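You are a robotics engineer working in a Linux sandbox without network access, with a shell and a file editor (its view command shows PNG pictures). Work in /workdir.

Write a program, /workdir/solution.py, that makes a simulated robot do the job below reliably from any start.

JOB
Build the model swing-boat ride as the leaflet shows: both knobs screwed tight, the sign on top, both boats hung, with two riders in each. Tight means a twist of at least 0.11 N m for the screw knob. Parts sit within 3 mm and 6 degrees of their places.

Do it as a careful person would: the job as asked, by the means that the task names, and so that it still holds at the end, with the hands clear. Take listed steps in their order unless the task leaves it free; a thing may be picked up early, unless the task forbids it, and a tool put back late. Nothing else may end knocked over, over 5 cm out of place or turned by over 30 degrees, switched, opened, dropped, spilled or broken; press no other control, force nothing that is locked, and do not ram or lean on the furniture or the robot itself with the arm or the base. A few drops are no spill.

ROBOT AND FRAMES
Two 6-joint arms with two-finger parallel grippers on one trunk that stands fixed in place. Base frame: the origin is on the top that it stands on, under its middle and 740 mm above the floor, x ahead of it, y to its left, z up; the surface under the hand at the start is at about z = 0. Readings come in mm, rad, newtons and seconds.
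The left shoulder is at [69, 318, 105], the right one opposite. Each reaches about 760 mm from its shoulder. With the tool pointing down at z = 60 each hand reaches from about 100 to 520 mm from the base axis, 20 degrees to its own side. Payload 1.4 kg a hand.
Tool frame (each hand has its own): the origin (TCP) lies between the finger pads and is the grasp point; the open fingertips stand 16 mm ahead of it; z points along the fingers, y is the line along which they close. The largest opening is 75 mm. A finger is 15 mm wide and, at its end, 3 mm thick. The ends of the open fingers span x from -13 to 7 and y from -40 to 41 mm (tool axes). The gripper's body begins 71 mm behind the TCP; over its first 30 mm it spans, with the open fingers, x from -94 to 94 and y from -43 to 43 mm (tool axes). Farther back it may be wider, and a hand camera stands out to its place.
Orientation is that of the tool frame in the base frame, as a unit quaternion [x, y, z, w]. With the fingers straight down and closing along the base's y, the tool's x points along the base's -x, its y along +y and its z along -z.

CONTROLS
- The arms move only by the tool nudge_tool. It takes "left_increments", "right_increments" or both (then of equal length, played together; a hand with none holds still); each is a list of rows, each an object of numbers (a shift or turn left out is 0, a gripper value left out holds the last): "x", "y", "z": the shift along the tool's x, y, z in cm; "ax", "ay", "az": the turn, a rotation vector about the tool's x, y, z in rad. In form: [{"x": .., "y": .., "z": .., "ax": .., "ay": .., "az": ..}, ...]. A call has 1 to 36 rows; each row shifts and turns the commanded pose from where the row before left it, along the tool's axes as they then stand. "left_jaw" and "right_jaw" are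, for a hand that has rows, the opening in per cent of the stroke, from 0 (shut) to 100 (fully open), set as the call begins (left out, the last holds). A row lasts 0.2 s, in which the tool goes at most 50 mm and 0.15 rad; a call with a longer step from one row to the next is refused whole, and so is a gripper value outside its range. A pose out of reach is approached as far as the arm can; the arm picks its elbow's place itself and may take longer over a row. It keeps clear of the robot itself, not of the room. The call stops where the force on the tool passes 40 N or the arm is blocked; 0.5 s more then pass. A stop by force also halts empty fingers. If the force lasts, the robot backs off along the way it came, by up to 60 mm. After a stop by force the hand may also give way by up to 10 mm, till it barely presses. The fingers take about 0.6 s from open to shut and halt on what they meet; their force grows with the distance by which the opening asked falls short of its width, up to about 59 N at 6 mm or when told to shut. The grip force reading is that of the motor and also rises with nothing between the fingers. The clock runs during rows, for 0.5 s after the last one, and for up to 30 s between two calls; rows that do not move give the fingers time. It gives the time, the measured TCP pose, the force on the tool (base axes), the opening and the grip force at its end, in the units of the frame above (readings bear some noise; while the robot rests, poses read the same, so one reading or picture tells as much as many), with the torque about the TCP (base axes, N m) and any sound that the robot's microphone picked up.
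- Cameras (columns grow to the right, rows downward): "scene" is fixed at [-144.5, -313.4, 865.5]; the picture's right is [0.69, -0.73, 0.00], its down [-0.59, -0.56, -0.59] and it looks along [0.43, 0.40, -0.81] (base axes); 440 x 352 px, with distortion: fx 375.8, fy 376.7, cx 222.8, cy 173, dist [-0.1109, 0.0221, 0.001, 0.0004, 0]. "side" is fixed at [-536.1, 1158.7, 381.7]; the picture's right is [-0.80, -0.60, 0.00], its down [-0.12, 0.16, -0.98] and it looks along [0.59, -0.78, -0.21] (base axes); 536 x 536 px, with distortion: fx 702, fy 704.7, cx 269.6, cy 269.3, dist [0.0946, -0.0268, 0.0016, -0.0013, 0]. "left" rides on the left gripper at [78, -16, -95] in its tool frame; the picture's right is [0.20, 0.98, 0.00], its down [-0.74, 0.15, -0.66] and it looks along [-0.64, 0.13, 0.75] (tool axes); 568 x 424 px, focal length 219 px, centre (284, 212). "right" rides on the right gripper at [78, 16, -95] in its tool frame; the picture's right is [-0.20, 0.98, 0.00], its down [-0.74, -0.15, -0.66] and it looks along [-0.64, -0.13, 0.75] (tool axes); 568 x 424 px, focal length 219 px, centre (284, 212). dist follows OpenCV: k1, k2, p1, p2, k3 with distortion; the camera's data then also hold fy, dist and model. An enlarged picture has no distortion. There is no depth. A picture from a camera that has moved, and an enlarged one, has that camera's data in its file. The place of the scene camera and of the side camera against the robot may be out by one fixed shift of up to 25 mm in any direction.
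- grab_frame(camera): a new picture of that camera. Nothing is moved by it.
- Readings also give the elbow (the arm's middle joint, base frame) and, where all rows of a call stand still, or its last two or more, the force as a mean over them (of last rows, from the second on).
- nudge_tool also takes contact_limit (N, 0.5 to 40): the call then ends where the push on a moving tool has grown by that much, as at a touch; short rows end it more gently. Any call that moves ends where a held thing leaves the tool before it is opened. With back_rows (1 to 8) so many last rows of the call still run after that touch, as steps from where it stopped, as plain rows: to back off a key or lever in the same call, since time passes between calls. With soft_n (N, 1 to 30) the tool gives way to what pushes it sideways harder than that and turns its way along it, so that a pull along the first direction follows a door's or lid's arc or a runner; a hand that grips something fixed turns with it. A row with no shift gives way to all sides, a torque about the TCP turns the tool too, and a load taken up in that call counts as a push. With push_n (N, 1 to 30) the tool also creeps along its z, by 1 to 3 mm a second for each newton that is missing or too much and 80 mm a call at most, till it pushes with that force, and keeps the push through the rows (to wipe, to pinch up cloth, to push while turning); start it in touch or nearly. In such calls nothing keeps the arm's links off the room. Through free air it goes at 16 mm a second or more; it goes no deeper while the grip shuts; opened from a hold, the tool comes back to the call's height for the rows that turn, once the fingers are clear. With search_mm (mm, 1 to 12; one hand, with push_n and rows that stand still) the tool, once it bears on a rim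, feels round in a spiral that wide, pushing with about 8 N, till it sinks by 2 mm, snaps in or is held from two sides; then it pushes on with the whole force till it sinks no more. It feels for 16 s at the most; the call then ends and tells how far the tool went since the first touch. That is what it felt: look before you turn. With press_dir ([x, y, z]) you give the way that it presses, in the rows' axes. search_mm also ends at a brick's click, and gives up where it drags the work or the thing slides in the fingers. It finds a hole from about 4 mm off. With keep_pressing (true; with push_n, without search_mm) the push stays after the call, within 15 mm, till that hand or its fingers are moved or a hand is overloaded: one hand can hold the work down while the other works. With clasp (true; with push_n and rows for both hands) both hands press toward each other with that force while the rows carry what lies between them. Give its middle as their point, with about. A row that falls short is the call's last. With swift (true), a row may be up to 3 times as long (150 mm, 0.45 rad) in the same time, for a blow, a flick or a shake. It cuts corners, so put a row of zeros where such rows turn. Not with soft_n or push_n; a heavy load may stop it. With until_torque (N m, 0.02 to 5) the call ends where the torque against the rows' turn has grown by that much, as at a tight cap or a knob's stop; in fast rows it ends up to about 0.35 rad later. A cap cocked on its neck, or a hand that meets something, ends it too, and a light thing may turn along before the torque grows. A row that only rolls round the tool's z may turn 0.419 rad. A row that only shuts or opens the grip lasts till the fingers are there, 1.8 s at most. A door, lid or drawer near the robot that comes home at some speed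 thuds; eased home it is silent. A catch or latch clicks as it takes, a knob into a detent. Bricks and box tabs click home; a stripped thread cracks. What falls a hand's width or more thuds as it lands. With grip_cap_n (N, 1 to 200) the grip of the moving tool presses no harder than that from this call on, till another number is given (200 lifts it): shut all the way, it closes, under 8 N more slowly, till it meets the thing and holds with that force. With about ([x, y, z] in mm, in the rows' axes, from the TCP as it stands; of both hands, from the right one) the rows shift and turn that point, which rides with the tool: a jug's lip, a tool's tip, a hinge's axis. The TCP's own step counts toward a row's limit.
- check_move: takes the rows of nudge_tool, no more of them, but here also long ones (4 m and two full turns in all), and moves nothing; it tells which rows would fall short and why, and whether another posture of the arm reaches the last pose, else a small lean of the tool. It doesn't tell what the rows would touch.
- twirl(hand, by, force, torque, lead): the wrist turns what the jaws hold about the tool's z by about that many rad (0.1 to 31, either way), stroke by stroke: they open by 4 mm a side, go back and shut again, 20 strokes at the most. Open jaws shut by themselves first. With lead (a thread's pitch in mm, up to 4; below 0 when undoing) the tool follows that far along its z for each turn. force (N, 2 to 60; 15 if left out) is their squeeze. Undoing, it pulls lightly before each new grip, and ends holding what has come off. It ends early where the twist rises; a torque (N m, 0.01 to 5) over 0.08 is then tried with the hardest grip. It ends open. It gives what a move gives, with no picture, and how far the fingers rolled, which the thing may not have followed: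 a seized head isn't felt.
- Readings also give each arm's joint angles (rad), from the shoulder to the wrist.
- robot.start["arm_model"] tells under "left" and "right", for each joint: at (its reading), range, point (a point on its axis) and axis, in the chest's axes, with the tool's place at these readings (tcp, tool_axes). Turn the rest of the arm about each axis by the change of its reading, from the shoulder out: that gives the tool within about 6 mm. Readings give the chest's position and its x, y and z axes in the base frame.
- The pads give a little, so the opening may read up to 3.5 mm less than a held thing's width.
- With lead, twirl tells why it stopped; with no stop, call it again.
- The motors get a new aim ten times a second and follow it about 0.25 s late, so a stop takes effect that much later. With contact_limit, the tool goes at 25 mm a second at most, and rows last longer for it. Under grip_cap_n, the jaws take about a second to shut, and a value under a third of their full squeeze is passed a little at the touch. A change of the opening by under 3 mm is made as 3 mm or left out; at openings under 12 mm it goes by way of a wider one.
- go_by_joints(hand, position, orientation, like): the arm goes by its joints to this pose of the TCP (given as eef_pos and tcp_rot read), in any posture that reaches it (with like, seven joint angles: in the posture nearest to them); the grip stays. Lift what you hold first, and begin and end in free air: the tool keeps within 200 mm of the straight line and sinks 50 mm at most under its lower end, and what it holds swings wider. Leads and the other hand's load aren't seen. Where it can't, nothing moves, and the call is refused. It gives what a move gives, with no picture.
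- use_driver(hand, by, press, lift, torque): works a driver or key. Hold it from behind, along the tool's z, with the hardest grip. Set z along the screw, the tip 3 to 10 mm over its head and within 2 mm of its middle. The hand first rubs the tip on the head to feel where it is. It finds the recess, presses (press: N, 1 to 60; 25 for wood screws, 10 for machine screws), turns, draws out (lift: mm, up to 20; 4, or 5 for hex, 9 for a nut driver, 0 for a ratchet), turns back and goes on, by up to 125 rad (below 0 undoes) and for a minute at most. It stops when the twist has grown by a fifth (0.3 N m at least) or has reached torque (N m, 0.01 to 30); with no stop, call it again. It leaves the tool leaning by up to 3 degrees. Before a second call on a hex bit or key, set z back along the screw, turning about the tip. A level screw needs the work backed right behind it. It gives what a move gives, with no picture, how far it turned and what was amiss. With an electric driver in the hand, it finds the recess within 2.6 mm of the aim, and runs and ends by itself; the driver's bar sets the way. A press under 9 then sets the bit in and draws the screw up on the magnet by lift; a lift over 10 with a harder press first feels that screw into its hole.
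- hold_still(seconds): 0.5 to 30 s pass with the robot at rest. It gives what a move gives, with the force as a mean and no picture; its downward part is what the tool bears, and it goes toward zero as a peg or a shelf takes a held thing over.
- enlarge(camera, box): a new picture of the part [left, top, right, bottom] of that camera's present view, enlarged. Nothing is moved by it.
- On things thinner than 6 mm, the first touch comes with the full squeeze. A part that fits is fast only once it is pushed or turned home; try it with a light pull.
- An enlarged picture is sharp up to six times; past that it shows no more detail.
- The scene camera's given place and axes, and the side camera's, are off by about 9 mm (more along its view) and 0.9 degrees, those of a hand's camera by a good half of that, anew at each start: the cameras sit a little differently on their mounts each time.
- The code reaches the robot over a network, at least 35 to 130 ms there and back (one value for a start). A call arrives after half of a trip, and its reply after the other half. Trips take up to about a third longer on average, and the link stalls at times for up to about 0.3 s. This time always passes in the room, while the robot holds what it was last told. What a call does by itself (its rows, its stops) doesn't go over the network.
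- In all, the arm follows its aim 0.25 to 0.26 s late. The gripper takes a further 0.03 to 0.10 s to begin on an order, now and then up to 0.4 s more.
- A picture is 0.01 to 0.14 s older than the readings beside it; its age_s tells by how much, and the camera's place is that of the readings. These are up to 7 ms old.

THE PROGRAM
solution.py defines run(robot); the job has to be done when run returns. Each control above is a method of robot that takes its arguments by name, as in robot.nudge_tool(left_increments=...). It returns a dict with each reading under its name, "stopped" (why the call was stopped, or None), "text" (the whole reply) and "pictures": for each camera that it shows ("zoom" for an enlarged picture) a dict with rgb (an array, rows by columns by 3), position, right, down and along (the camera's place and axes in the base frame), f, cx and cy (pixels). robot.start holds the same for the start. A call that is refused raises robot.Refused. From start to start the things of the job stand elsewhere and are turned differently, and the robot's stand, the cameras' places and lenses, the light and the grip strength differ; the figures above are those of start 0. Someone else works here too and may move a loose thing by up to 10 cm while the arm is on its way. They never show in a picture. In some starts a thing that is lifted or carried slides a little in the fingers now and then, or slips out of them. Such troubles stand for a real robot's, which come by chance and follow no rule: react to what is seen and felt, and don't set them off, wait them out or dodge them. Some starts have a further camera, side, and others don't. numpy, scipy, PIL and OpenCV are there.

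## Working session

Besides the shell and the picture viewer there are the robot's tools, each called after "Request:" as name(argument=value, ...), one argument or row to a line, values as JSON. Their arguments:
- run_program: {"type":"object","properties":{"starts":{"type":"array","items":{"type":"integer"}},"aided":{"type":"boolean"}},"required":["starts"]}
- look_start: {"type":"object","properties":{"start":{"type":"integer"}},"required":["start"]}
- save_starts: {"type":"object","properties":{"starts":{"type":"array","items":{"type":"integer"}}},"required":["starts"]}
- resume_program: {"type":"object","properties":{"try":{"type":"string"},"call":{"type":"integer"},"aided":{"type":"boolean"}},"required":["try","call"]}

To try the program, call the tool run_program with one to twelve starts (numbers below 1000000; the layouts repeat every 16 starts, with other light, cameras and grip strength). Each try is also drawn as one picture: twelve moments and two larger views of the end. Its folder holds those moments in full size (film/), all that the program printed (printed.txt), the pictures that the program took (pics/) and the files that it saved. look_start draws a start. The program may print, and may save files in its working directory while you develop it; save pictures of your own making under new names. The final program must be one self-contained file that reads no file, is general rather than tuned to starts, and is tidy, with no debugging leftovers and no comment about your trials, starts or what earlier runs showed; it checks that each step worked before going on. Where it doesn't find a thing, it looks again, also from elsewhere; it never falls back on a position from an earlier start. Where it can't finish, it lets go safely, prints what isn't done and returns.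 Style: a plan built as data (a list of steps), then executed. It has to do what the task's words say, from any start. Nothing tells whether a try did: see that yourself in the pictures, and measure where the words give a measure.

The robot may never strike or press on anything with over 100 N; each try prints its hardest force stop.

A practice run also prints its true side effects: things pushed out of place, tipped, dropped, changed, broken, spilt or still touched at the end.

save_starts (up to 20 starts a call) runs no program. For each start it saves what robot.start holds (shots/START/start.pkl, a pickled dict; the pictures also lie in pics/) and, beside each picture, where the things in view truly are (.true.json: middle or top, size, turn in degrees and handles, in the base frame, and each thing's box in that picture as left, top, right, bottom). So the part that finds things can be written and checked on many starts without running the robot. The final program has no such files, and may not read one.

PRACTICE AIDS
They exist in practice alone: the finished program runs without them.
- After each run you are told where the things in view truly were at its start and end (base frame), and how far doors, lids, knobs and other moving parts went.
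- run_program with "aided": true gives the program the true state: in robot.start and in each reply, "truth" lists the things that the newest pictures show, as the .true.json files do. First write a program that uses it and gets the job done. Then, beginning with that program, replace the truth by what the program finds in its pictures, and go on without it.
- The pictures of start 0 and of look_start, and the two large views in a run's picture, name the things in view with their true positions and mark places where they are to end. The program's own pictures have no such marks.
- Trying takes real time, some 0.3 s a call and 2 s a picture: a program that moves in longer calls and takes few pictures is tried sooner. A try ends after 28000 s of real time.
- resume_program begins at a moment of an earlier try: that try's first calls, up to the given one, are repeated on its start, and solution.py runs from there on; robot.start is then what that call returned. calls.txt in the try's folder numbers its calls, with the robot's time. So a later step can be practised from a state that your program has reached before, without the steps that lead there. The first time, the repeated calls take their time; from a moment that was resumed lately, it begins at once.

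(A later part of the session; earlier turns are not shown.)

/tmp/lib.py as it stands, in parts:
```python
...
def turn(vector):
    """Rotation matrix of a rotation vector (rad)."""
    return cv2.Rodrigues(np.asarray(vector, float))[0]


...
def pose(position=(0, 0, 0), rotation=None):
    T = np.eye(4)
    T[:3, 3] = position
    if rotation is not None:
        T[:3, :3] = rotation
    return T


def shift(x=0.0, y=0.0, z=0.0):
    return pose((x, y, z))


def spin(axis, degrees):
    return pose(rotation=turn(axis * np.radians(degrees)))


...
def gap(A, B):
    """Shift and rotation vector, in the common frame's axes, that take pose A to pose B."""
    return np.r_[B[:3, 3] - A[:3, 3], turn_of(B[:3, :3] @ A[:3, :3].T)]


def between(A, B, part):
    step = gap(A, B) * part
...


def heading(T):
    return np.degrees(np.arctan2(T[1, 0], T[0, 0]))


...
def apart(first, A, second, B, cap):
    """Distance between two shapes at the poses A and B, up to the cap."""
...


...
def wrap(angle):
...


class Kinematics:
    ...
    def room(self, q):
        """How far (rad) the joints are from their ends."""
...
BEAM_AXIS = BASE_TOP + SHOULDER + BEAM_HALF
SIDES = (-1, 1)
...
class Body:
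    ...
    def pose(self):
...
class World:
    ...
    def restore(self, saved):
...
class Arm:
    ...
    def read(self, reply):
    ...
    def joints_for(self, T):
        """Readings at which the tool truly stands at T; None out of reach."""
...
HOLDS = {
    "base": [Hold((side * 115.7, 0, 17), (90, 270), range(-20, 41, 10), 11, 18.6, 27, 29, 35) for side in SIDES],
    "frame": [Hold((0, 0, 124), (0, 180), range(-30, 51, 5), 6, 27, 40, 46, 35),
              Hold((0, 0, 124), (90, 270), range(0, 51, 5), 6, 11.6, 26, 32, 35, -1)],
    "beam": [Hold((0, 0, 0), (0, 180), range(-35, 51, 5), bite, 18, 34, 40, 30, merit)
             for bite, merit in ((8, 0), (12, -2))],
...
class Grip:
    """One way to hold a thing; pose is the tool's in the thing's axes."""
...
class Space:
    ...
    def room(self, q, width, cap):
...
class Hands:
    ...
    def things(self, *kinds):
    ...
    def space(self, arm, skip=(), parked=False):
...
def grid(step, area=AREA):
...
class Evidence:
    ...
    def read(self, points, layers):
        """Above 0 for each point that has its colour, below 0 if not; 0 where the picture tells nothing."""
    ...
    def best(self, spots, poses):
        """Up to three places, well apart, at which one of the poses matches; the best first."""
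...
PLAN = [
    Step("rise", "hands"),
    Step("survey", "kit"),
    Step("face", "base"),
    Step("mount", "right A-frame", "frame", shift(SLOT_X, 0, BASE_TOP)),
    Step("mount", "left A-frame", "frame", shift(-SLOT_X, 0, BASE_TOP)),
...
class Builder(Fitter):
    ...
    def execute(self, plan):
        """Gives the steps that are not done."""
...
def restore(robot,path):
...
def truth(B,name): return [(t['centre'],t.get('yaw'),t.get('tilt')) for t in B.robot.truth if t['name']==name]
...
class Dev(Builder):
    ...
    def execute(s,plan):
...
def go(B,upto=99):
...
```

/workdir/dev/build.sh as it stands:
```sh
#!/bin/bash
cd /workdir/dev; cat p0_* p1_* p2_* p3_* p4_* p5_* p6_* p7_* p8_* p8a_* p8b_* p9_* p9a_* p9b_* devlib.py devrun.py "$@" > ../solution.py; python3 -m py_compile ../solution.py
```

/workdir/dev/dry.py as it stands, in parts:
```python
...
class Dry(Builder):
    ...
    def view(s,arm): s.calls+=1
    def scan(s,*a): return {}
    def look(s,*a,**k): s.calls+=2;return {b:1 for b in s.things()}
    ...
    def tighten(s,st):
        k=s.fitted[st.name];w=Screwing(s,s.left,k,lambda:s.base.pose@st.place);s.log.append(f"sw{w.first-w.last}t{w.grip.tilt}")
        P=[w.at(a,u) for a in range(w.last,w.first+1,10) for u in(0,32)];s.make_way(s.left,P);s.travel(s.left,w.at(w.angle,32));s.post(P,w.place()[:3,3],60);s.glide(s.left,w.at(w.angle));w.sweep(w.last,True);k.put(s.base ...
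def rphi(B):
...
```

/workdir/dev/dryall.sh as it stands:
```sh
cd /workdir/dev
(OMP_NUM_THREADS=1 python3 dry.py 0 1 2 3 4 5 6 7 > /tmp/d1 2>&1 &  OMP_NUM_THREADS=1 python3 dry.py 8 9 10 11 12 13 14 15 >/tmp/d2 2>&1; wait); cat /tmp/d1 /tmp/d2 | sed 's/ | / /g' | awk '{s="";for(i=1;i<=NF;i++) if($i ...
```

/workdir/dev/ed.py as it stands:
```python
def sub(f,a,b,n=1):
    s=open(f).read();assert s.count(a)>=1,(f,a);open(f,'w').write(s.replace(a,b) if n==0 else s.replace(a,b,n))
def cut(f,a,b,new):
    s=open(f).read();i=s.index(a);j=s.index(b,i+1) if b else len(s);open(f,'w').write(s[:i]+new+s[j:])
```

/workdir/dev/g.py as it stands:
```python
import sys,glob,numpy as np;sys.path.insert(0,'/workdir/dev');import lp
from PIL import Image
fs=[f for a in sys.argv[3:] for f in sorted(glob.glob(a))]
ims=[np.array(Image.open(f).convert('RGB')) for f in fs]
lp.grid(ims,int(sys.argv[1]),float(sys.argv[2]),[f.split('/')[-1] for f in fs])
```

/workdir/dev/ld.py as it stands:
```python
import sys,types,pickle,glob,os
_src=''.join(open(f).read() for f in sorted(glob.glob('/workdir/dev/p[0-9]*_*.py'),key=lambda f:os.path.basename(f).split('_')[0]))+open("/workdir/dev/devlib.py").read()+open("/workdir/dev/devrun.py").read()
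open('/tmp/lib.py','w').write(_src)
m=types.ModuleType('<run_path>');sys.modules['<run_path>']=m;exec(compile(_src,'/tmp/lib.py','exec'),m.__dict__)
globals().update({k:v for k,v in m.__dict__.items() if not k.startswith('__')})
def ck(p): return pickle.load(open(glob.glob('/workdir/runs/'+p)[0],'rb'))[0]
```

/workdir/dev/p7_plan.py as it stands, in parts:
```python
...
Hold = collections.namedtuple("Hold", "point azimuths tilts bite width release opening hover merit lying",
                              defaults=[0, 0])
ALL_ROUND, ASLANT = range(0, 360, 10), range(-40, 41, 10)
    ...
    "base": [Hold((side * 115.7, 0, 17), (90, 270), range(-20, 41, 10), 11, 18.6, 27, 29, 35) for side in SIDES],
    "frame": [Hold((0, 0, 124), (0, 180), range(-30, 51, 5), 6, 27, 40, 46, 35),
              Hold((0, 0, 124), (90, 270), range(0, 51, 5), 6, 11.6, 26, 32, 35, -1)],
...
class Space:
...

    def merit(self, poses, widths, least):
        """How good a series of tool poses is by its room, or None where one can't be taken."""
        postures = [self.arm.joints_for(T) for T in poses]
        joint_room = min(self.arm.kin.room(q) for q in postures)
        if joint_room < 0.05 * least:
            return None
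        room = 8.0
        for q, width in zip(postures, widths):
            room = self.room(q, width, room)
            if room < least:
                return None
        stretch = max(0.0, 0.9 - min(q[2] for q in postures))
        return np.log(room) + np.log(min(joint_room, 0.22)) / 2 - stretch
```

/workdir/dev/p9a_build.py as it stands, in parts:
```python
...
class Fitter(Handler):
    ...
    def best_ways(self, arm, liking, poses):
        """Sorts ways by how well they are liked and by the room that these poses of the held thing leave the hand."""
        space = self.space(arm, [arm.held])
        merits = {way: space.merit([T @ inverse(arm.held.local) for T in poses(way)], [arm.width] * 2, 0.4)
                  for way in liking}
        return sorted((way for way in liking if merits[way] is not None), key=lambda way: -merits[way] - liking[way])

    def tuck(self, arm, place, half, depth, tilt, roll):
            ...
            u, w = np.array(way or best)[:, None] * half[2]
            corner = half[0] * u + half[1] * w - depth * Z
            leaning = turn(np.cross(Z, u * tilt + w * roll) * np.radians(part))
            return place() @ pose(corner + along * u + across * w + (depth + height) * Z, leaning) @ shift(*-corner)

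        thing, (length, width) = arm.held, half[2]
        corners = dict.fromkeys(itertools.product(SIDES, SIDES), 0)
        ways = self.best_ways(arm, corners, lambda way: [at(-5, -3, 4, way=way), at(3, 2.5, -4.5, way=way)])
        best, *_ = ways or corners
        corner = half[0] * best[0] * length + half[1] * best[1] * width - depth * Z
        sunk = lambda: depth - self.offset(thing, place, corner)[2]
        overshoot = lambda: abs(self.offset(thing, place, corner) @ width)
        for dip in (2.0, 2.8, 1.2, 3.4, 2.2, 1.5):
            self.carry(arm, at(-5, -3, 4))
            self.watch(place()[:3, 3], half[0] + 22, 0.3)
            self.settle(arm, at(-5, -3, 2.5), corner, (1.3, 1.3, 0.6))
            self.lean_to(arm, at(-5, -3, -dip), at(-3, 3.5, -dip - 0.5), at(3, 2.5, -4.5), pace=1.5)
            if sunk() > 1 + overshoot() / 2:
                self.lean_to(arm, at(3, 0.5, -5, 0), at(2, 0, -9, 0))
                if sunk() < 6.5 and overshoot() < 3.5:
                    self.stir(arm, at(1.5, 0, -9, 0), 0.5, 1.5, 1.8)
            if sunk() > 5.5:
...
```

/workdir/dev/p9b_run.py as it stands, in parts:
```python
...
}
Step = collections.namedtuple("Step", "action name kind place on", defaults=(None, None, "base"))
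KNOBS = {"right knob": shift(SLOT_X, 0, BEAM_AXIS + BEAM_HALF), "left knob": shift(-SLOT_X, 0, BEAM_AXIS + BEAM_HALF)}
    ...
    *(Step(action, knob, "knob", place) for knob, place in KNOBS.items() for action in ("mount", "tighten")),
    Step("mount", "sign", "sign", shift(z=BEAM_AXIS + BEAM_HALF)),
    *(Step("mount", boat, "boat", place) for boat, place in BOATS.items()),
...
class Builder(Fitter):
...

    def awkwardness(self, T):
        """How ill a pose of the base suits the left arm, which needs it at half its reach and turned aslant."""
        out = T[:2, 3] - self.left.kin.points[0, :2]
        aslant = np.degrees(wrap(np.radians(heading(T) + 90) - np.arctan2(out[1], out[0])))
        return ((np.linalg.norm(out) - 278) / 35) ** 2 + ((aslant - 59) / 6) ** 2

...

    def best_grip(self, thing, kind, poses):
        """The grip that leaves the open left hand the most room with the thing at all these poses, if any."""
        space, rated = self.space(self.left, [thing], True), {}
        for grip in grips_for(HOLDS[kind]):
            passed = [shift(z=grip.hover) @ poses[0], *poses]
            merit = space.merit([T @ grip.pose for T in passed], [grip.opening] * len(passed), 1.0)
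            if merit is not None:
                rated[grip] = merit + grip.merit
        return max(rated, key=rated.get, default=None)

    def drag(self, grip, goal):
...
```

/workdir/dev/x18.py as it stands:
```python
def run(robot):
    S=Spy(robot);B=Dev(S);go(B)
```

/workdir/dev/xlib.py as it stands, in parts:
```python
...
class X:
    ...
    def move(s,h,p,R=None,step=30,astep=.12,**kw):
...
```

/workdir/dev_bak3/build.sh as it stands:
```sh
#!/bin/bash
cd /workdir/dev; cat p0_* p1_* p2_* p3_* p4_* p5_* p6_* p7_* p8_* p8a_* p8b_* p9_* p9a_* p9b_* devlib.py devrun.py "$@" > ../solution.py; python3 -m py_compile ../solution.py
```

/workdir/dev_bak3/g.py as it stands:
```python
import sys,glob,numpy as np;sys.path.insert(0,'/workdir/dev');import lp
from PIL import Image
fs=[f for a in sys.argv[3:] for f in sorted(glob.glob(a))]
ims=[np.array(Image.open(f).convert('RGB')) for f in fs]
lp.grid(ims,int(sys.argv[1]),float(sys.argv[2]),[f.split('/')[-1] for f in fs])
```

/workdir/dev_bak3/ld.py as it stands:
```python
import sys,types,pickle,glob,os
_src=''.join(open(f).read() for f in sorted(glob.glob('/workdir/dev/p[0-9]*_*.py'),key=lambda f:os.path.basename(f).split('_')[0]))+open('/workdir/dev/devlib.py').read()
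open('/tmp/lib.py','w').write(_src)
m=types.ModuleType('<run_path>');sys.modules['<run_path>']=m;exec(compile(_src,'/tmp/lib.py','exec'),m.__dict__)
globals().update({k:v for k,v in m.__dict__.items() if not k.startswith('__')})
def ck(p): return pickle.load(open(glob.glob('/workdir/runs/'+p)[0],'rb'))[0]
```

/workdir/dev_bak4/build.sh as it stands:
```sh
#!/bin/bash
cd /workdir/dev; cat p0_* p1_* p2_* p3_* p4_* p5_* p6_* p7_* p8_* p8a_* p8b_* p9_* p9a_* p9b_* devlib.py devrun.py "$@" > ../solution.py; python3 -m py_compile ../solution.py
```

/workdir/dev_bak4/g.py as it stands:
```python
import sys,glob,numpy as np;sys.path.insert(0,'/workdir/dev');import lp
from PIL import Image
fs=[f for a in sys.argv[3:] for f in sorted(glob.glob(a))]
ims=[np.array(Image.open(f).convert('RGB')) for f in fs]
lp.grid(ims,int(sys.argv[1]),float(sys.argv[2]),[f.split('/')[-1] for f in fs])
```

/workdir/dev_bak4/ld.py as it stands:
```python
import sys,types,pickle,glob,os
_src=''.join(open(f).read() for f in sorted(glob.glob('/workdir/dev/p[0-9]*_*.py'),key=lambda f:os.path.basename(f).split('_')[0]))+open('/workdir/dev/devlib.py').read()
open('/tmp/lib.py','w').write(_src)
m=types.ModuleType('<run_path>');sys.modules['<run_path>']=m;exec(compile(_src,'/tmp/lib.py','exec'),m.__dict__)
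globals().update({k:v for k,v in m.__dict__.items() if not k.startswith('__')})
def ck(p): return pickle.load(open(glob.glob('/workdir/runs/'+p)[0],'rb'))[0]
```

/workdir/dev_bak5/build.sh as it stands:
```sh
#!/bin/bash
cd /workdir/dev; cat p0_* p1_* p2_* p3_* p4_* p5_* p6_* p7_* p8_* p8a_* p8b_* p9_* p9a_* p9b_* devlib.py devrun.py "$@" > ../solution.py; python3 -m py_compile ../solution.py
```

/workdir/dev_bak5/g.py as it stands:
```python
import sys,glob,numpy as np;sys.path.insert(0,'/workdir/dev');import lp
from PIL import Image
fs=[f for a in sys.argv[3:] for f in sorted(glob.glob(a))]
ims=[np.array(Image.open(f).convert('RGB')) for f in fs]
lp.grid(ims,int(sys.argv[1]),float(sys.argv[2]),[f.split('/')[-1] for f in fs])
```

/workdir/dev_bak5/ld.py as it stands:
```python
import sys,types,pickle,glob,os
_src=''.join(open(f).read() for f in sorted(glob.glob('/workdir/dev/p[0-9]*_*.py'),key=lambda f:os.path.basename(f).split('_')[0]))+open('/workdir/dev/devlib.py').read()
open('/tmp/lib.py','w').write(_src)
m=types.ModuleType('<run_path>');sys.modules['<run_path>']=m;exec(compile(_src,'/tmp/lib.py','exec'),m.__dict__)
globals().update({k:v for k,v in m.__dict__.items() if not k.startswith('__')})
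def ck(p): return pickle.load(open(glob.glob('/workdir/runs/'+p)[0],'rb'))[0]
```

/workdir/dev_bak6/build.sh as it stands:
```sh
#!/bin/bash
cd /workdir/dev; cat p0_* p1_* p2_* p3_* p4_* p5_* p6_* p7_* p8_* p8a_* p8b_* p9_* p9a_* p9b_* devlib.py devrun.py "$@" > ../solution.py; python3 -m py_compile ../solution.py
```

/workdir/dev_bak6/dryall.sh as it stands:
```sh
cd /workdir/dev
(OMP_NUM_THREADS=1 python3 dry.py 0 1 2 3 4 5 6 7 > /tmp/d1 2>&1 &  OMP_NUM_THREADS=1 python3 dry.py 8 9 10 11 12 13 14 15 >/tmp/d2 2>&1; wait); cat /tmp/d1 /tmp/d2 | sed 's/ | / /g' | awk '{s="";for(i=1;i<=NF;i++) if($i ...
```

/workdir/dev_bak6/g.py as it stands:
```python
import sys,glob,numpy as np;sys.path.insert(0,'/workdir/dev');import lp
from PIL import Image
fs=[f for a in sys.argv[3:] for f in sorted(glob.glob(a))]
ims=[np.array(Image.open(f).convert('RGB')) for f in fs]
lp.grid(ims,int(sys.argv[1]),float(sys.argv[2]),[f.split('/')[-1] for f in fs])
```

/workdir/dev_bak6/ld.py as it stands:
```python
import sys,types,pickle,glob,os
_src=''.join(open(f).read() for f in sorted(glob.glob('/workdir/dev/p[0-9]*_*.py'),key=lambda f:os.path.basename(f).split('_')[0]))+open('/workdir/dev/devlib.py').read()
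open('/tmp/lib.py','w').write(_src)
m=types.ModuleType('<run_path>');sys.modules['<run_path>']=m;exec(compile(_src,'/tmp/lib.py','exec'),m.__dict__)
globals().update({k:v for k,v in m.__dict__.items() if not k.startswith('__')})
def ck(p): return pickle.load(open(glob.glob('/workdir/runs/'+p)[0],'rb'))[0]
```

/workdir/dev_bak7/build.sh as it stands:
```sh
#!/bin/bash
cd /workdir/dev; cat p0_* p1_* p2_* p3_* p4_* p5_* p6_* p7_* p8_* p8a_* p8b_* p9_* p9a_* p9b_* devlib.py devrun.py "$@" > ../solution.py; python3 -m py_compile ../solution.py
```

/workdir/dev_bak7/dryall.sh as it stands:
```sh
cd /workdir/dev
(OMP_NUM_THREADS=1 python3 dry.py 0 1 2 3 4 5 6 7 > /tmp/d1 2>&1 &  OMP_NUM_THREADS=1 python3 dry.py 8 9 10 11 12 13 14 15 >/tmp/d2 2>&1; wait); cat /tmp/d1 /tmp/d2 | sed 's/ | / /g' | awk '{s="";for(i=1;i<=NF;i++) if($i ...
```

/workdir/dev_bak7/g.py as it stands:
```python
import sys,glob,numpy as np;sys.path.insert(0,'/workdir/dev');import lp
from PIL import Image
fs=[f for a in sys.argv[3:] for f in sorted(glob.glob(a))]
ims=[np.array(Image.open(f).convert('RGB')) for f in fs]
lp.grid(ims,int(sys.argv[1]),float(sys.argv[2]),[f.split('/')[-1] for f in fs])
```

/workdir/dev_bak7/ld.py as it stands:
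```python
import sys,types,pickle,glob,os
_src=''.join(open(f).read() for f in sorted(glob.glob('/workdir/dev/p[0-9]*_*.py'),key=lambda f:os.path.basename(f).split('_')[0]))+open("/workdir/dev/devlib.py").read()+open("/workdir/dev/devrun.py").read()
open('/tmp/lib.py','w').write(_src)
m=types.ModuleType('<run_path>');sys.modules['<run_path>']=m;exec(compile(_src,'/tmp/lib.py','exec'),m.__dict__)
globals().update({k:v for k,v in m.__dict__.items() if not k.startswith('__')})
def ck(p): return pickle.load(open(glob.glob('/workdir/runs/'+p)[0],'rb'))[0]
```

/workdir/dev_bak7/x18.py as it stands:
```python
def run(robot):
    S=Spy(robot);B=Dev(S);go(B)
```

```bash
cd /workdir/dev; cat > n4.py <<'E'
exec(open('/workdir/dev/ld.py').read())
for run in ('068_start514','068_start512','068_start513','068_start520'):
  B=ck(run+'/ck_*_10.pkl');arm=B.left;sign=B.things('sign')[0];st=PLAN[10];P=B.base.pose@st.place
  for tilt in (45,50,55):
    g=Grip(HOLDS['sign'][0],0,tilt);sp=B.space(arm,[sign],True)
    def rooms(T):
        out=[]
        for shape,local in [(f.shape,shift(y=s*2.6)) for f,s in zip(arm.fingers,SIDES)]+[(arm.palm.shape,np.eye(4)),(arm.camera.shape,arm.camera.local)]:
            out.append(round(min(apart(*o,shape,T@local,30) for o in sp.obstacles),1))
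        return out,round(arm.kin.room(arm.joints_for(T)),2)
    print(run,tilt,'upright',rooms(P@g.pose),arm.camera.local[:3,3].round(1))
    for way in itertools.product(SIDES,SIDES):
        u,w=np.array(way)[:,None]*(X,Y);corner=12*u+3*w-11*Z
        at=lambda al,ac,h:P@pose(corner+al*u+ac*w+(11+h)*Z,turn(np.cross(Z,u*9+w*9)*np.radians(1)))@shift(*-corner)
        if tilt==50: print('  ',way,rooms(at(-5,-3,0)@g.pose),rooms(at(3,2.5,-4.5)@g.pose))
E
python3 n4.py;  awk '/STEP sign/,/STEP right boat/' ../runs/068_start512/notes.txt | cut -c1-190 | uniq
```

```text
068_start514 45 upright ([np.float64(5.6), np.float64(5.3), 30, np.float64(8.2)], 0.56) [  84.5  -23.8 -102.6]
068_start514 50 upright ([np.float64(5.4), np.float64(6.0), np.float64(27.5), np.float64(11.0)], 0.64) [  84.5  -23.8 -102.6]
   (-1, -1) ([np.float64(15.1), np.float64(15.2), np.float64(21.3), np.float64(9.1)], 0.55) ([np.float64(12.8), np.float64(12.8), np.float64(21.9), np.float64(27.3)], 0.52)
   (-1, 1) ([np.float64(15.4), np.float64(15.4), np.float64(21.3), np.float64(10.0)], 0.59) ([np.float64(12.4), np.float64(12.4), np.float64(21.9), np.float64(12.5)], 0.55)
   (1, -1) ([np.float64(13.7), np.float64(14.0), 30, np.float64(23.7)], 0.58) ([np.float64(11.1), np.float64(11.1), 30, np.float64(16.7)], 0.62)
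   (1, 1) ([np.float64(14.3), np.float64(13.5), 30, np.float64(25.4)], 0.33) ([np.float64(10.6), np.float64(10.6), 30, np.float64(17.4)], 0.36)
068_start514 55 upright ([np.float64(6.0), np.float64(6.1), np.float64(18.3), np.float64(8.3)], 0.66) [  84.5  -23.8 -102.6]
068_start512 45 upright ([np.float64(5.8), np.float64(5.2), 30, np.float64(7.8)], 0.51) [  81.1  -20.2 -104.3]
068_start512 50 upright ([np.float64(5.7), np.float64(5.7), np.float64(27.5), np.float64(8.4)], 0.58) [  81.1  -20.2 -104.3]
   (-1, -1) ([np.float64(15.3), np.float64(15.5), np.float64(21.3), np.float64(9.7)], 0.46) ([np.float64(12.6), np.float64(12.6), np.float64(21.9), np.float64(26.6)], 0.43)
   (-1, 1) ([np.float64(15.3), np.float64(15.3), np.float64(21.3), np.float64(9.5)], 0.56) ([np.float64(12.6), np.float64(12.6), np.float64(21.9), np.float64(13.8)], 0.53)
   (1, -1) ([np.float64(13.8), np.float64(13.8), 30, np.float64(26.1)], 0.51) ([np.float64(11.0), np.float64(11.0), 30, np.float64(19.1)], 0.55)
   (1, 1) ([np.float64(14.6), np.float64(13.4), 30, np.float64(27.1)], 0.29) ([np.float64(10.9), np.float64(10.9), 30, np.float64(19.2)], 0.33)
068_start512 55 upright ([np.float64(6.2), np.float64(6.3), np.float64(18.3), np.float64(10.3)], 0.55) [  81.1  -20.2 -104.3]
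068_start513 45 upright ([np.float64(5.5), np.float64(5.1), 30, np.float64(6.2)], 0.36) [ 78.1 -17.9 -98.9]
068_start513 50 upright ([np.float64(5.5), np.float64(5.7), np.float64(27.5), np.float64(9.5)], 0.37) [ 78.1 -17.9 -98.9]
   (-1, -1) ([np.float64(15.1), np.float64(15.2), np.float64(21.3), np.float64(9.5)], 0.48) ([np.float64(12.4), np.float64(12.4), np.float64(21.9), np.float64(9.9)], 0.42)
   (-1, 1) ([np.float64(15.4), np.float64(15.2), np.float64(21.3), np.float64(9.2)], 0.21) ([np.float64(12.4), np.float64(12.4), np.float64(21.9), np.float64(9.8)], 0.15)
   (1, -1) ([np.float64(13.7), np.float64(13.7), 30, np.float64(21.8)], 0.4) ([np.float64(10.8), np.float64(10.8), 30, np.float64(14.4)], 0.45)
   (1, 1) ([np.float64(14.5), np.float64(13.2), 30, np.float64(22.2)], 0.18) ([np.float64(10.8), np.float64(10.8), 30, np.float64(13.2)], 0.22)
068_start513 55 upright ([np.float64(6.0), np.float64(6.1), np.float64(18.3), np.float64(6.9)], 0.39) [ 78.1 -17.9 -98.9]
068_start520 45 upright ([np.float64(5.6), np.float64(5.4), 30, np.float64(10.6)], 0.43) [  88.6  -18.4 -102.4]
068_start520 50 upright ([np.float64(5.5), np.float64(6.0), np.float64(27.5), np.float64(9.5)], 0.49) [  88.6  -18.4 -102.4]
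   (-1, -1) ([np.float64(14.8), np.float64(15.4), np.float64(21.3), np.float64(8.6)], 0.48) ([np.float64(12.6), np.float64(12.6), np.float64(21.9), np.float64(28.6)], 0.46)
   (-1, 1) ([np.float64(15.6), np.float64(15.6), np.float64(21.3), np.float64(9.3)], 0.42) ([np.float64(12.2), np.float64(12.2), np.float64(21.9), np.float64(16.2)], 0.38)
   (1, -1) ([np.float64(13.3), np.float64(14.0), 30, np.float64(23.0)], 0.45) ([np.float64(11.0), np.float64(11.0), 30, np.float64(15.8)], 0.49)
   (1, 1) ([np.float64(14.1), np.float64(13.5), 30, np.float64(24.4)], 0.21) ([np.float64(10.5), np.float64(10.5), 30, np.float64(15.9)], 0.25)
068_start520 55 upright ([np.float64(6.1), np.float64(5.8), np.float64(18.3), np.float64(11.7)], 0.55) [  88.6  -18.4 -102.4]
STEP sign 630 857
  grasp 630 left sign [ 297. -116.   20.] 0 55 6
  check 636 sign
    637 boa96 boa52 boa69 rid82 rid55 rid76 rid82 sig79 
    638 boa100 boa87 rid82 rid77 sig100 
    640 boa100 boa93 rid60 rid76 sig71 
    643 boa95 boa67 boa54 rid82 rid71 rid69 rid78 sig45 
  width 5.1
    647 boa98 boa54 boa66 rid80 rid61 rid87 rid84 sig*54 true-est [ 1.   3.  -0.1] tilt 0
  check 652 base
    653 bas31 boa90 fra86 bea80 boa69 boa84 kno81 kno88 rid86 rid91 rid81 rid96 sig*60 true-est [-1.1 -0.5  0.5] tilt 0
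    654 bas94 boa98 boa97 fra83 fra78 bea49 boa88 boa80 kno75 rid85 sig*41 true-est [-0.6 -0.5  0.2] tilt 0
    654 bas82 boa95 fra83 bea62 boa72 boa80 kno78 kno88 rid81 rid86 rid81 rid96 sig*53 boa97 fra75 true-est [-0.4 -0.4  0.2] tilt 0
    656 boa96 fra88 bea62 boa75 boa82 kno54 kno96 sig*62 boa100 fra100 true-est [-0.  -0.4  0.1] tilt 0
  ways 4 [(-1, -1), (-1, 1), (1, -1), (1, 1)]
    660 boa97 fra91 bea61 boa51 boa61 kno72 kno85 rid89 rid80 rid69 rid96 sig*51 boa100 fra100 true-est [-0.5 -0.9 -0.5] tilt 13
      off 662 [-2.6 -1.5 10.7]
    666 fra100 bea65 boa37 boa22 kno60 kno73 sig*64 boa100 fra100 true-est [-0.  -0.8 -0.4] tilt 13
      off 671 [-1.8 -1.  10.9]
    675 fra93 bea62 boa43 boa33 kno83 kno83 sig*65 boa100 fra100 true-est [ 0.4 -0.3 -0.3] tilt 12
      off 677 [-1.  -2.  10.6]
    681 fra88 bea57 boa41 boa24 kno85 kno78 sig*59 boa100 fra100 true-est [-0.5 -0.7 -0.7] tilt 12
      off 687 [-1.2 -2.5 11.1]
    691 fra99 bea64 boa40 boa25 kno82 kno72 sig*64 boa100 fra100 true-est [ 0.2 -0.2 -0.6] tilt 12
      off 694 [-0.7 -0.3  9.2]
      off 695 [-0.8  0.4  4.3]
    700 bas89 boa97 fra79 bea73 boa43 boa57 kno77 kno87 rid86 rid86 rid70 rid93 sig*83 boa31 fra100 true-est [-0.1 -0.1 -0.3] tilt 0
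      off 700 [0.2 0.1 0.8]
    706 bas81 boa97 fra78 bea69 boa71 boa81 kno86 kno94 rid91 rid92 rid76 rid85 sig82 boa98 fra100 
      off 706 [ 0.1 -0.4  0.6]
  accept 706 0.82 true-est [ 0.   0.  -0.5] tilt 0
STEP right boat 706 933
```

```bash
cd /workdir/runs; for d in 05[3-9]_start* 06[0-9]_start*; do [ -f $d/notes.txt ] || continue; awk -v d=$d '/^STEP/{if(w!="")print k,w,$(NF-1)-s;w="";k=$2 $3;s=$(NF-1); if($2=="sign")k="sign"} (k=="sign"||k~/A-frame/)&&/ways/&&w==""{w=$3 $4}' $d/notes.txt; done | awk '{key=$1" "$2;n[key]++;t[key]=t[key]" "$3} END{for(k in n)print k,n[k],t[k]}' | sort
```

```text
leftA-frame [(-1,-1), 4  45 40 37 43
leftA-frame [(1,-1), 28  38 42 44 56 38 41 40 39 38 39 37 40 36 40 39 41 42 43 37 38 41 52 41 40 40 40 38 38
leftA-frame [(1,1), 4  41 40 42 41
rightA-frame [(-1,-1), 36  42 42 43 42 43 41 42 41 51 42 41 47 49 40 41 41 41 40 41 39 48 41 51 41 50 41 48 43 46 47 40 39 44 45 41 41
sign [(-1,-1), 34  51 44 46 43 42 52 45 43 44 49 44 45 44 43 44 48 42 44 47 46 45 44 44 76 44 169 43 43 44 45 50 43 42 44
sign [(1,-1), 2  43 43
```

```bash
cd /workdir/runs/068_start523; python3 ../../dev/g.py 3 0.9 d0360_0_l.jpg d0363_0_l.jpg d0366_0_l.jpg d0360_1_l.jpg d0363_1_l.jpg d0366_1_l.jpg; awk '/^STEP left knob 410/,/^STEP sign/' notes.txt | tail -9 | cut -c1-150
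```

```text
    594 bas77 boa90 fra77 bea70 kno54 boa97 fra92 boa88 boa67 rid75 rid75 rid71 rid80 sig86 
    597 bas81 boa95 fra79 bea69 kno56 boa97 fra93 boa85 boa69 rid72 rid79 rid72 rid80 sig81 
    600 bas88 boa95 fra85 bea71 kno54 boa97 fra92 boa91 boa70 rid70 rid78 rid72 rid79 sig89 
    603 bas90 boa94 fra90 bea63 kno56 boa97 fra88 boa90 boa70 rid72 rid80 rid71 rid78 sig92 
    606 bas93 boa94 fra90 fra88 bea65 kno60 boa97 boa88 boa68 rid74 rid83 rid77 rid78 sig90 
    609 bas90 boa94 fra79 fra78 bea67 kno74 boa97 boa88 boa70 rid71 rid82 rid76 rid78 sig88 
    612 bas91 boa95 fra74 fra95 bea60 kno73 boa97 boa87 boa67 rid72 rid81 rid76 rid78 sig87 
    615 bas85 boa95 fra68 fra97 bea58 kno72 boa97 boa86 boa71 rid73 rid81 rid76 rid78 sig85 
STEP sign 618 861
```

View /tmp/m.png

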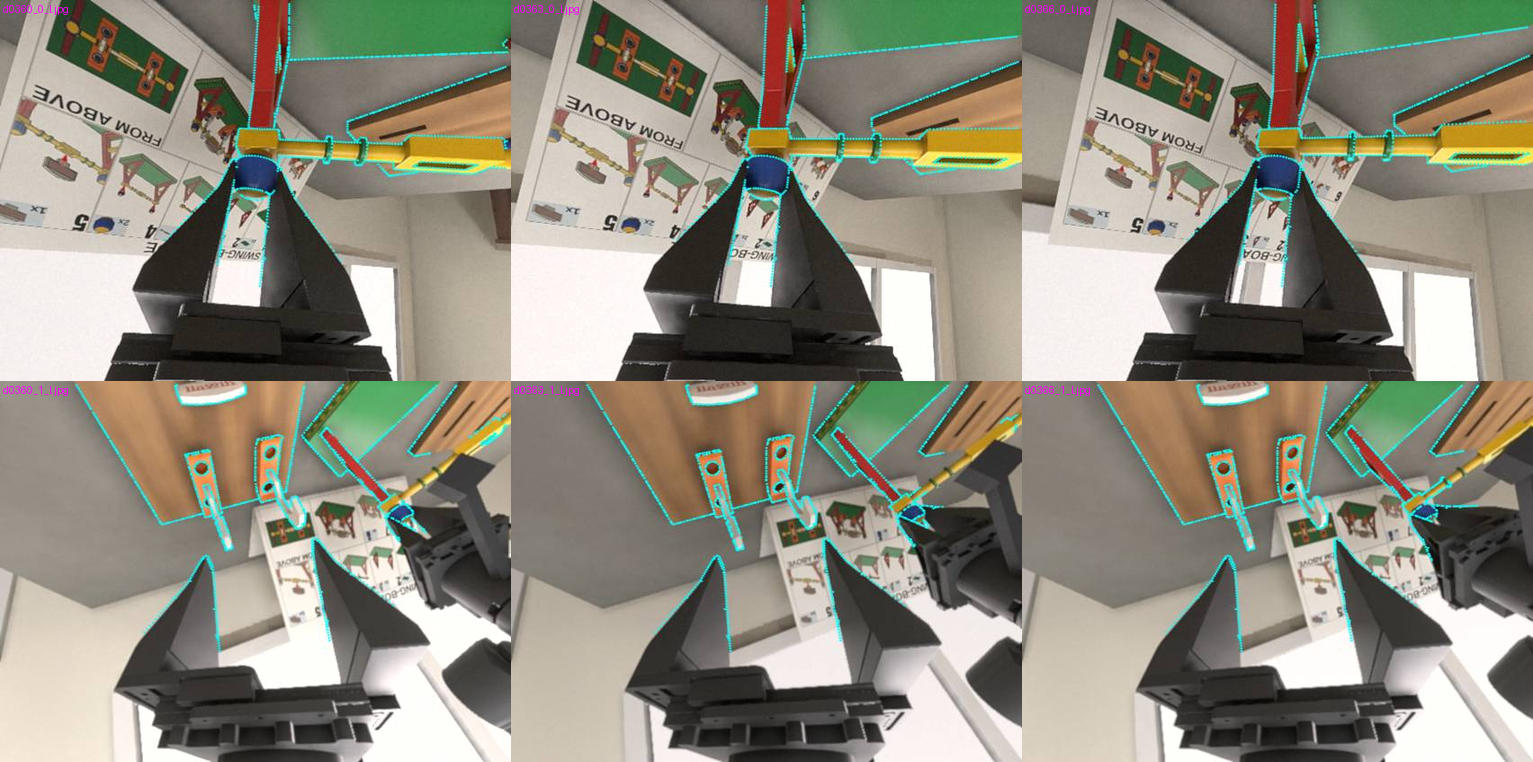

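```bash
cd /workdir; rm -rf dev_bak8; cp -r dev dev_bak8; cd dev; cat > /tmp/e.py <<'E'
from ed import *
sub('p7_plan.py','''    "frame": [Hold((0, 0, 124), (0, 180)''','''    "ride": [Hold((0, 0, BEAM_AXIS), (0, 180), ASLANT, 8, 18, 34, 40, 30)],
    "frame": [Hold((0, 0, 124), (0, 180)''')
sub('p7_plan.py','''    def merit(self, poses, widths, least):
        """How good a series of tool poses is by its room, or None where one can't be taken."""''','''    def merit(self, poses, widths, least, plenty=8.0):
        """How good a series of tool poses is by its room, or None where one can't be taken."""''')
sub('p7_plan.py','''        room = 8.0
''','''        room = plenty
''')
sub('p9a_build.py','''[arm.width] * 2, 0.4)
''','''[arm.width] * 2, 0.4, 14)
''')
sub('p9a_build.py','''        best, *_ = ways or corners
        corner = half[0] * best[0] * length + half[1] * best[1] * width - depth * Z
''','')
sub('p9a_build.py','''        for dip in (2.0, 2.8, 1.2, 3.4, 2.2, 1.5):
''','''        for best, dip in zip(itertools.cycle(np.repeat(ways or list(corners), 2, 0)), (2.0, 2.8, 2.0, 1.2, 2.2, 3.4)):
            corner = half[0] * best[0] * length + half[1] * best[1] * width - depth * Z
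''')
sub('p9b_run.py','''Step = collections.namedtuple(''','''# What is gripped: how far aslant (degrees) it should stand, how far it may be shifted (mm), the gain worth a move.
# The knobs' last twist turns the base back by some degrees.
FACINGS = {"base": (62, 96, 0.5), "ride": (53, 0, 1.8)}
Step = collections.namedtuple(''')
sub('p9b_run.py','''    Step("mount", "sign"''','''    Step("face", "ride"),
    Step("mount", "sign"''')
cut('p9b_run.py','    def awkwardness','    def best_grip','''    def awkwardness(self, T, wanted):
        """How ill a pose of the base suits the left arm, which needs it at half its reach and turned aslant."""
        out = T[:2, 3] - self.left.kin.points[0, :2]
        beyond = np.linalg.norm(out) - 278
        aslant = np.degrees(wrap(np.radians(heading(T) + 90) - np.arctan2(out[1], out[0])))
        return (beyond / 35) ** 2 + ((aslant - wanted - beyond / 10) / 6) ** 2

    def face(self, step):
        """Slides the base round on the table till the left hand can get at every place on it."""
        base, (wanted, far, gain) = self.base, FACINGS[step.name]
        for _ in range(3):
            start = base.pose
            cost = lambda T: self.awkwardness(T, wanted) + np.linalg.norm(gap(start, T) * [1, 1, 0, 0, 0, 40]) / 70
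            others = [(body.shape, body.pose) for body in self.things() if base not in (body, body.parent)]
            clearance = lambda T: min(apart(*other, base.shape, T, 20) for other in others + self.fixtures[1:])
            least = min(5.0, clearance(start))
            goals = sorted((shift(*spot, 0) @ start @ spin(Z, turned)
                            for spot in grid(8, [(-far, far + 1)] * 2) for turned in range(-60, 101, 4)), key=cost)
            for goal in itertools.takewhile(lambda T: cost(T) < cost(start) - gain, goals):
                if clearance(goal) > 12 and all(clearance(between(start, goal, k / 5)) >= least for k in range(1, 5)):
                    grip = self.best_grip(base, step.name, [between(start, goal, k / 3) for k in range(4)])
                    if grip:
                        self.drag(grip, goal)
                        break
            else:
                return

''')
E
PYTHONPATH=. python3 /tmp/e.py; grep -n "way or best" p9a_build.py; sed -n 1,45p p9b_run.py; cat x29.py | head -20; tail -3 ../runs/068_start523/calls.txt
```

```text
22:            u, w = np.array(way or best)[:, None] * half[2]


# ---------------------------------------------------------------- the plan

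# Kind: the shifts from its place that the part passes (the last is where it is brought first),
# the height over its origin and the radius of the spot where it meets the model, and its play when it is let go.
Way = collections.namedtuple("Way", "stations height radius play", defaults=[(0, 0, 0)])
WAYS = {
    "frame": Way([(0, 0, 0), (0, 0, 30)], 0, 52),
    "beam": Way([(0, 0, 0), (0, 0, 33)], 0, 115),
    "knob": Way([(0, 0, 0), (0, 0, 22)], 5, 30, (0, 0, 6.5)),
    "sign": Way([(0, 0, 0), (0, 0, 23)], 5, 40),
    "boat": Way([(0, 0, 0), (0, 0, 17), (0, 35, 17), (0, 70, 17)], PIVOT, 45, (4.5, 0, 0)),
    "rider": Way([(0, 0, SEAT_DEPTH - 6), (0, 0, SEAT_DEPTH + 15)], SEAT_DEPTH, 30),
}
# What is gripped: how far aslant (degrees) it should stand, how far it may be shifted (mm), the gain worth a move.
# The knobs' last twist turns the base back by some degrees.
FACINGS = {"base": (62, 96, 0.5), "ride": (53, 0, 1.8)}
Step = collections.namedtuple("Step", "action name kind place on", defaults=(None, None, "base"))
KNOBS = {"right knob": shift(SLOT_X, 0, BEAM_AXIS + BEAM_HALF), "left knob": shift(-SLOT_X, 0, BEAM_AXIS + BEAM_HALF)}
BOATS = {"right boat": shift(HANGER_X, 0, BEAM_AXIS - PIVOT), "left boat": shift(-HANGER_X, 0, BEAM_AXIS - PIVOT)}
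PLAN = [
    Step("rise", "hands"),
    Step("survey", "kit"),
    Step("face", "base"),
    Step("mount", "right A-frame", "frame", shift(SLOT_X, 0, BASE_TOP)),
    Step("mount", "left A-frame", "frame", shift(-SLOT_X, 0, BASE_TOP)),
    Step("mount", "cross beam", "beam", shift(z=BEAM_AXIS)),
    *(Step(action, knob, "knob", place) for knob, place in KNOBS.items() for action in ("mount", "tighten")),
    Step("face", "ride"),
    Step("mount", "sign", "sign", shift(z=BEAM_AXIS + BEAM_HALF)),
    *(Step("mount", boat, "boat", place) for boat, place in BOATS.items()),
    *(Step("mount", f"{seat} rider of the {boat}", "rider", shift(0, side * SEAT_Y, DECK - SEAT_DEPTH), boat)
      for boat in BOATS for seat, side in (("far", 1), ("near", -1))),
    *(Step("centre", boat, "boat", place) for boat, place in BOATS.items()),
]
ATTEMPTS = 8


class Builder(Fitter):
    """Carries out the plan's steps."""

    def __init__(self, robot):
        super().__init__(robot)
        self.fitted = {"base": self.base}
import glob
def run(robot):
    B=restore(robot,glob.glob('/workdir/runs/062_start306/ck_*_5.pkl')[0])
    for a in B.arms: a.read(robot.start)
    b=B.things('beam')[0];st=[B.base.pose@PLAN[5].place@shift(*x) for x in WAYS['beam'].stations]
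    keep=HOLDS['awkward beam'];HOLDS['awkward beam']=keep[1:]
    print(B.relay(b,B.ends(B.left,b,st)),b.pose[:3,3],heading(b.pose),truth(B,'cross beam'))
    HOLDS['awkward beam']=keep
    print(len(B.execute(PLAN[5:7])))
884 1533.8 s nudge_tool
885 1539.4 s hold_still
886 1539.5 s grab_frame
```

```bash
cd /workdir/dev; cat > x31.py <<'E'
import glob
def run(robot):
    B=restore(robot,glob.glob('/workdir/runs/068_start523/ck_618_10.pkl')[0])
    for a in B.arms: a.read(robot.start)
    B.execute(PLAN[10:11]);B.done=11
    print(B.robot.n,heading(B.base.pose),[truth(B,k) for k in('ride base','a-frame','cross beam','screw knob')])
    go(B)
E
./build.sh x31.py
```

```text
(no output)
```

Request:
resume_program(
  try="068_start523",
  call=618,
  aided=true,
)

```text
start 523: the program ran to its end; ended at 1650 s after 346 calls; force stops 0; side effects: none; picture: runs/069_start523/film.png
truly, at the start (base frame, mm): ride base middle [323.0, 261.0, 11.0], turned -91.0 degrees; a-frame middle [394.0, 582.0, 91.0], turned -92.0 degrees; a-frame middle [391.0, 482.0, 91.0], turned -92.0 degrees; cross beam middle [208.0, 558.0, 34.0], turned -92.0 degrees; swing boat middle [401.0, 67.0, 88.0], turned -88.0 degrees; swing boat middle [405.0, -33.0, 88.0], turned -88.0 degrees; rider doll middle [231.0, 76.0, 39.0], turned -88.0 degrees; rider doll middle [233.0, 21.0, 39.0], turned -88.0 degrees; rider doll middle [235.0, -34.0, 39.0], turned -88.0 degrees; rider doll middle [236.0, -89.0, 39.0], turned -88.0 degrees; ride sign middle [299.0, -7.0, 33.0], turned -88.0 degrees; screw knob middle [279.0, 586.0, 34.0], turned -92.0 degrees; screw knob middle [276.0, 486.0, 34.0], turned -92.0 degrees; swing-boat ride leaflet middle [609.0, 265.0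, 133.0], turned -92.0 degrees; frame board middle [318.0, 555.0, 14.0], turned -92.0 degrees; boat board middle [334.0, -5.0, 10.0], turned -88.0 degrees
truly, at the end (base frame, mm): ride base middle [320.0, 281.0, 11.0], turned -46.0 degrees; a-frame middle [249.0, 353.0, 93.0], turned 134.0 degrees; a-frame middle [391.0, 210.0, 93.0], turned 134.0 degrees; cross beam middle [320.0, 281.0, 163.0], turned 135.0 degrees; swing boat middle [356.0, 245.0, 124.0], turned -45.0 degrees; swing boat middle [285.0, 316.0, 124.0], turned -45.0 degrees; rider doll middle [376.0, 266.0, 85.0], turned 118.0 degrees; rider doll middle [335.0, 225.0, 85.0], turned -47.0 degrees; rider doll middle [304.0, 336.0, 85.0], turned 121.0 degrees; rider doll middle [264.0, 296.0, 86.0], turned -46.0 degrees; ride sign middle [321.0, 281.0, 181.0], turned -44.0 degrees; screw knob middle [249.0, 353.0, 183.0], turned 143.0 degrees; screw knob middle [391.0, 210.0, 183.0], turned 75.0 degrees; frame board middle [318.0, 555.0, 14.0], turned -92.0 degrees
637 -44.252993453674854 [[([320.0, 281.0, 11.0], -46.0, 0)], [([250.0, 353.0, 93.0], 134.0, 0), ([391.0, 210.0, 93.0], 134.0, 0)], [([320.0, 281.0, 163.0], 135.0, 0)], [([250.0, 353.0, 183.0], 143.0, 0), ([391.0, 210.0, 183.0], 75.0, 0)]]
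DONE [] 964 calls 865 s
```

```bash
cd /workdir/dev; time bash dryall.sh; ./build.sh x18.py
```

```text
 Traceback (most recent call last):
 File "/workdir/dev/dry.py", line 60, in <module>
 try: getattr(B,st.action)(st)
 ~~~~~~~~~~~~~~~~~~~~^^^^
 File "/tmp/lib.py", line 1987, in face
 self.drag(grip, goal)
 ~~~~~~~~~^^^^^^^^^^^^
 File "/tmp/lib.py", line 2005, in drag
 self.grasp(arm, base, grip)
 ~~~~~~~~~~^^^^^^^^^^^^^^^^^
 File "/workdir/dev/dry.py", line 31, in grasp
 s.want=grip.width-1;s.log.append(f'{arm.name.upper()}{thing.kind}/t{grip.tilt}'+('w' if grip.width==11.6 else '')+(str(thing.pose.round()) if thing.kind in('boat',) else ''));super().grasp(arm,thing,grip)
 ~~~~~~~~~~~~~^^^^^^^^^^^^^^^^
 File "/tmp/lib.py", line 1517, in grasp
 self.reach(arm, thing, grip)
 ~~~~~~~~~~^^^^^^^^^^^^^^^^^^
 File "/tmp/lib.py", line 1507, in reach
 self.check(arm, thing, planned)
 ~~~~~~~~~~^^^^^^^^^^^^^^^^^^^^^
 File "/tmp/lib.py", line 1493, in check
 thing.found = thing.found and self.study().get(thing, 1) > least
 ~~~~~~~~~~^^^^^^^^^^^^^^^^^^^
 File "/tmp/lib.py", line 1057, in study
 return self.world.fit(pictures, self.things() + list(extra))
 ~~~~~~~~~~~~~~^^^^^^^^^^^^^^^^^^^^^^^^^^^^^^^^^^^^^^^
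 File "/tmp/lib.py", line 571, in fit
 scenes = {picture: self.scene(picture.camera.pose) for picture in pictures}
 ^^^^^^^^^^^^^^
 AttributeError: 'NoneType' object has no attribute 'camera'
 Traceback (most recent call last):
 File "/workdir/dev/dry.py", line 60, in <module>
 try: getattr(B,st.action)(st)
 ~~~~~~~~~~~~~~~~~~~~^^^^
 File "/tmp/lib.py", line 1987, in face
 self.drag(grip, goal)
 ~~~~~~~~~^^^^^^^^^^^^
 File "/tmp/lib.py", line 2005, in drag
 self.grasp(arm, base, grip)
 ~~~~~~~~~~^^^^^^^^^^^^^^^^^
 File "/workdir/dev/dry.py", line 31, in grasp
 s.want=grip.width-1;s.log.append(f'{arm.name.upper()}{thing.kind}/t{grip.tilt}'+('w' if grip.width==11.6 else '')+(str(thing.pose.round()) if thing.kind in('boat',) else ''));super().grasp(arm,thing,grip)
 ~~~~~~~~~~~~~^^^^^^^^^^^^^^^^
 File "/tmp/lib.py", line 1517, in grasp
 self.reach(arm, thing, grip)
 ~~~~~~~~~~^^^^^^^^^^^^^^^^^^
 File "/tmp/lib.py", line 1507, in reach
 self.check(arm, thing, planned)
 ~~~~~~~~~~^^^^^^^^^^^^^^^^^^^^^
 File "/tmp/lib.py", line 1493, in check
 thing.found = thing.found and self.study().get(thing, 1) > least
 ~~~~~~~~~~^^^^^^^^^^^^^^^^^^^
 File "/tmp/lib.py", line 1057, in study
 return self.world.fit(pictures, self.things() + list(extra))
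 ~~~~~~~~~~~~~~^^^^^^^^^^^^^^^^^^^^^^^^^^^^^^^^^^^^^^^
 File "/tmp/lib.py", line 571, in fit
 scenes = {picture: self.scene(picture.camera.pose) for picture in pictures}
 ^^^^^^^^^^^^^^
 AttributeError: 'NoneType' object has no attribute 'camera'
real	0m2.624s
user	0m4.832s
sys	0m0.120s
```

```bash
cd /workdir/dev; sed -i 's/def scan(s,\*a): return {}/def scan(s,*a): return {b:1 for b in s.things()}/; s/K@spin(Z,-5.5)@/K@spin(Z,-float(os.environ.get("TURN",5.5)))@/' dry.py; time TURN=2.5 bash dryall.sh; cut -c1-40 /tmp/d1 /tmp/d2
```

```text
 0 (305, 35) (287, 58) moved 18 23 sw120t40 sw90t30 | Lboa/t55 Lboa/t65 Lrid/t0 Lrid/t-5 Lrid/t-5 Rrid/t0 Lrid/t-5 520 38
 1 (216, 17) (225, 50) moved 11 31 sw110t35 sw60t35 | Lboa/t45 Lboa/t40 Lrid/t0 Lrid/t-5 Lrid/t0 Lrid/t-5 485 29
 2 (355, 40) (296, 59) moved 73 11 sw120t40 sw100t40 | Lboa/t65 Rboa/t20 Lboa/t50 Lrid/t-5 Rrid/t0 Lrid/t0 Rrid/t0 Lrid/t0 Rrid/t0 Lrid/t-5 602 48
 3 (293, 25) (279, 58) moved 16 31 sw120t40 sw90t30 | Lboa/t55 Lboa/t65 Lrid/t0 Lrid/t-5 Lrid/t-5 Lrid/t-15 491 38
 4 (254, 29) (276, 57) moved 24 31 sw120t40 sw90t30 | Lboa/t55 Lboa/t60 Lrid/t0 Lrid/t0 Lrid/t-5 Lrid/t-15 487 33
 5 (239, 0) (271, 56) moved 33 55 sw120t40 sw90t40 | Lboa/t55 Lboa/t45 Lrid/t0 Lrid/t-5 Lrid/t0 Lrid/t-5 481 30
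 6 (245, 17) (274, 56) moved 29 39 sw120t40 sw90t35 | Lboa/t55 Rboa/t25 Lboa/t45 Lrid/t0 Lrid/t-5 Lrid/t-15 Rrid/t0 Lrid/t-5 550 32
 7 (248, 25) (264, 56) moved 16 31 sw120t40 sw80t30 | Lboa/t55 Lboa/t45 Lrid/t0 Lrid/t0 Lrid/t0 Lrid/t-5 481 31
 8 (208, 35) (259, 56) moved 64 31 sw120t40 sw80t30 | Lboa/t50 Lboa/t55 Lrid/t0 Lrid/t0 Lrid/t-5 Lrid/t-10 485 28
 9 (265, 34) (275, 57) moved 11 23 sw120t40 sw90t30 | Lboa/t55 Lboa/t65 Lrid/t0 Lrid/t-5 Lrid/t-5 Rrid/t0 Lrid/t-5 512 35
 10 (266, 23) (267, 56) moved 8 31 sw120t40 sw80t30 | Lboa/t50 Lboa/t45 Lrid/t0 Lrid/t-5 Lrid/t0 Lrid/t-5 475 27
 11 (266, 7) (273, 56) moved 11 51 sw120t40 sw90t35 | Lboa/t55 Lboa/t45 Lrid/t0 Lrid/t0 Lrid/t0 Lrid/t-5 485 30
 12 (314, 25) (282, 58) moved 33 31 sw120t40 sw90t30 | Lboa/t55 Rboa/t20 Lboa/t20 Lrid/t0 Lrid/t-5 Lrid/t-10 Rrid/t0 Lrid/t0 546 33
 13 (228, -2) (250, 51) moved 24 55 sw110t35 sw80t40 | Lboa/t45 Lboa/t45 Lrid/t0 Lrid/t-5 Lrid/t0 Lrid/t-5 479 30
 14 (291, 29) (284, 57) moved 8 27 sw120t40 sw90t30 | Lboa/t55 Lboa/t60 Lrid/t0 Lrid/t-5 Lrid/t-5 Lrid/t-10 487 31
 15 (304, 73) (287, 58) moved 18 -17 sw120t40 sw90t30 | Lboa/t65 Rboa/t20 Lboa/t50 Lrid/t-5 Rrid/t0 Lrid/t-15 Rrid/t0 Lrid/t-10 Rrid/t0 Lrid/t-15 600 45
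0 (305, 35) (287, 58) moved 18 23 Lbas/t
1 (216, 17) (225, 50) moved 11 31 Lbas/t
2 (355, 40) (296, 59) moved 73 11 Lbas/t
3 (293, 25) (279, 58) moved 16 31 Lbas/t
4 (254, 29) (276, 57) moved 24 31 Lbas/t
5 (239, 0) (271, 56) moved 33 55 Lbas/t0
6 (245, 17) (274, 56) moved 29 39 Lbas/t
7 (248, 25) (264, 56) moved 16 31 Lbas/t
8 (208, 35) (259, 56) moved 64 31 Lbas/t
9 (265, 34) (275, 57) moved 11 23 Lbas/t
10 (266, 23) (267, 56) moved 8 31 Lbas/t
11 (266, 7) (273, 56) moved 11 51 Lbas/t
12 (314, 25) (282, 58) moved 33 31 Lbas/
13 (228, -2) (250, 51) moved 24 55 Lbas/
14 (291, 29) (284, 57) moved 8 27 Lbas/t
15 (304, 73) (287, 58) moved 18 -17 Lbas
real	4m39.726s
user	8m51.756s
sys	0m0.295s
```

```bash
cd /workdir/dev; ./build.sh x18.py; (TURN=9.5 bash dryall.sh > /tmp/dry9.txt 2>&1 &)
```

```text
(no output)
```

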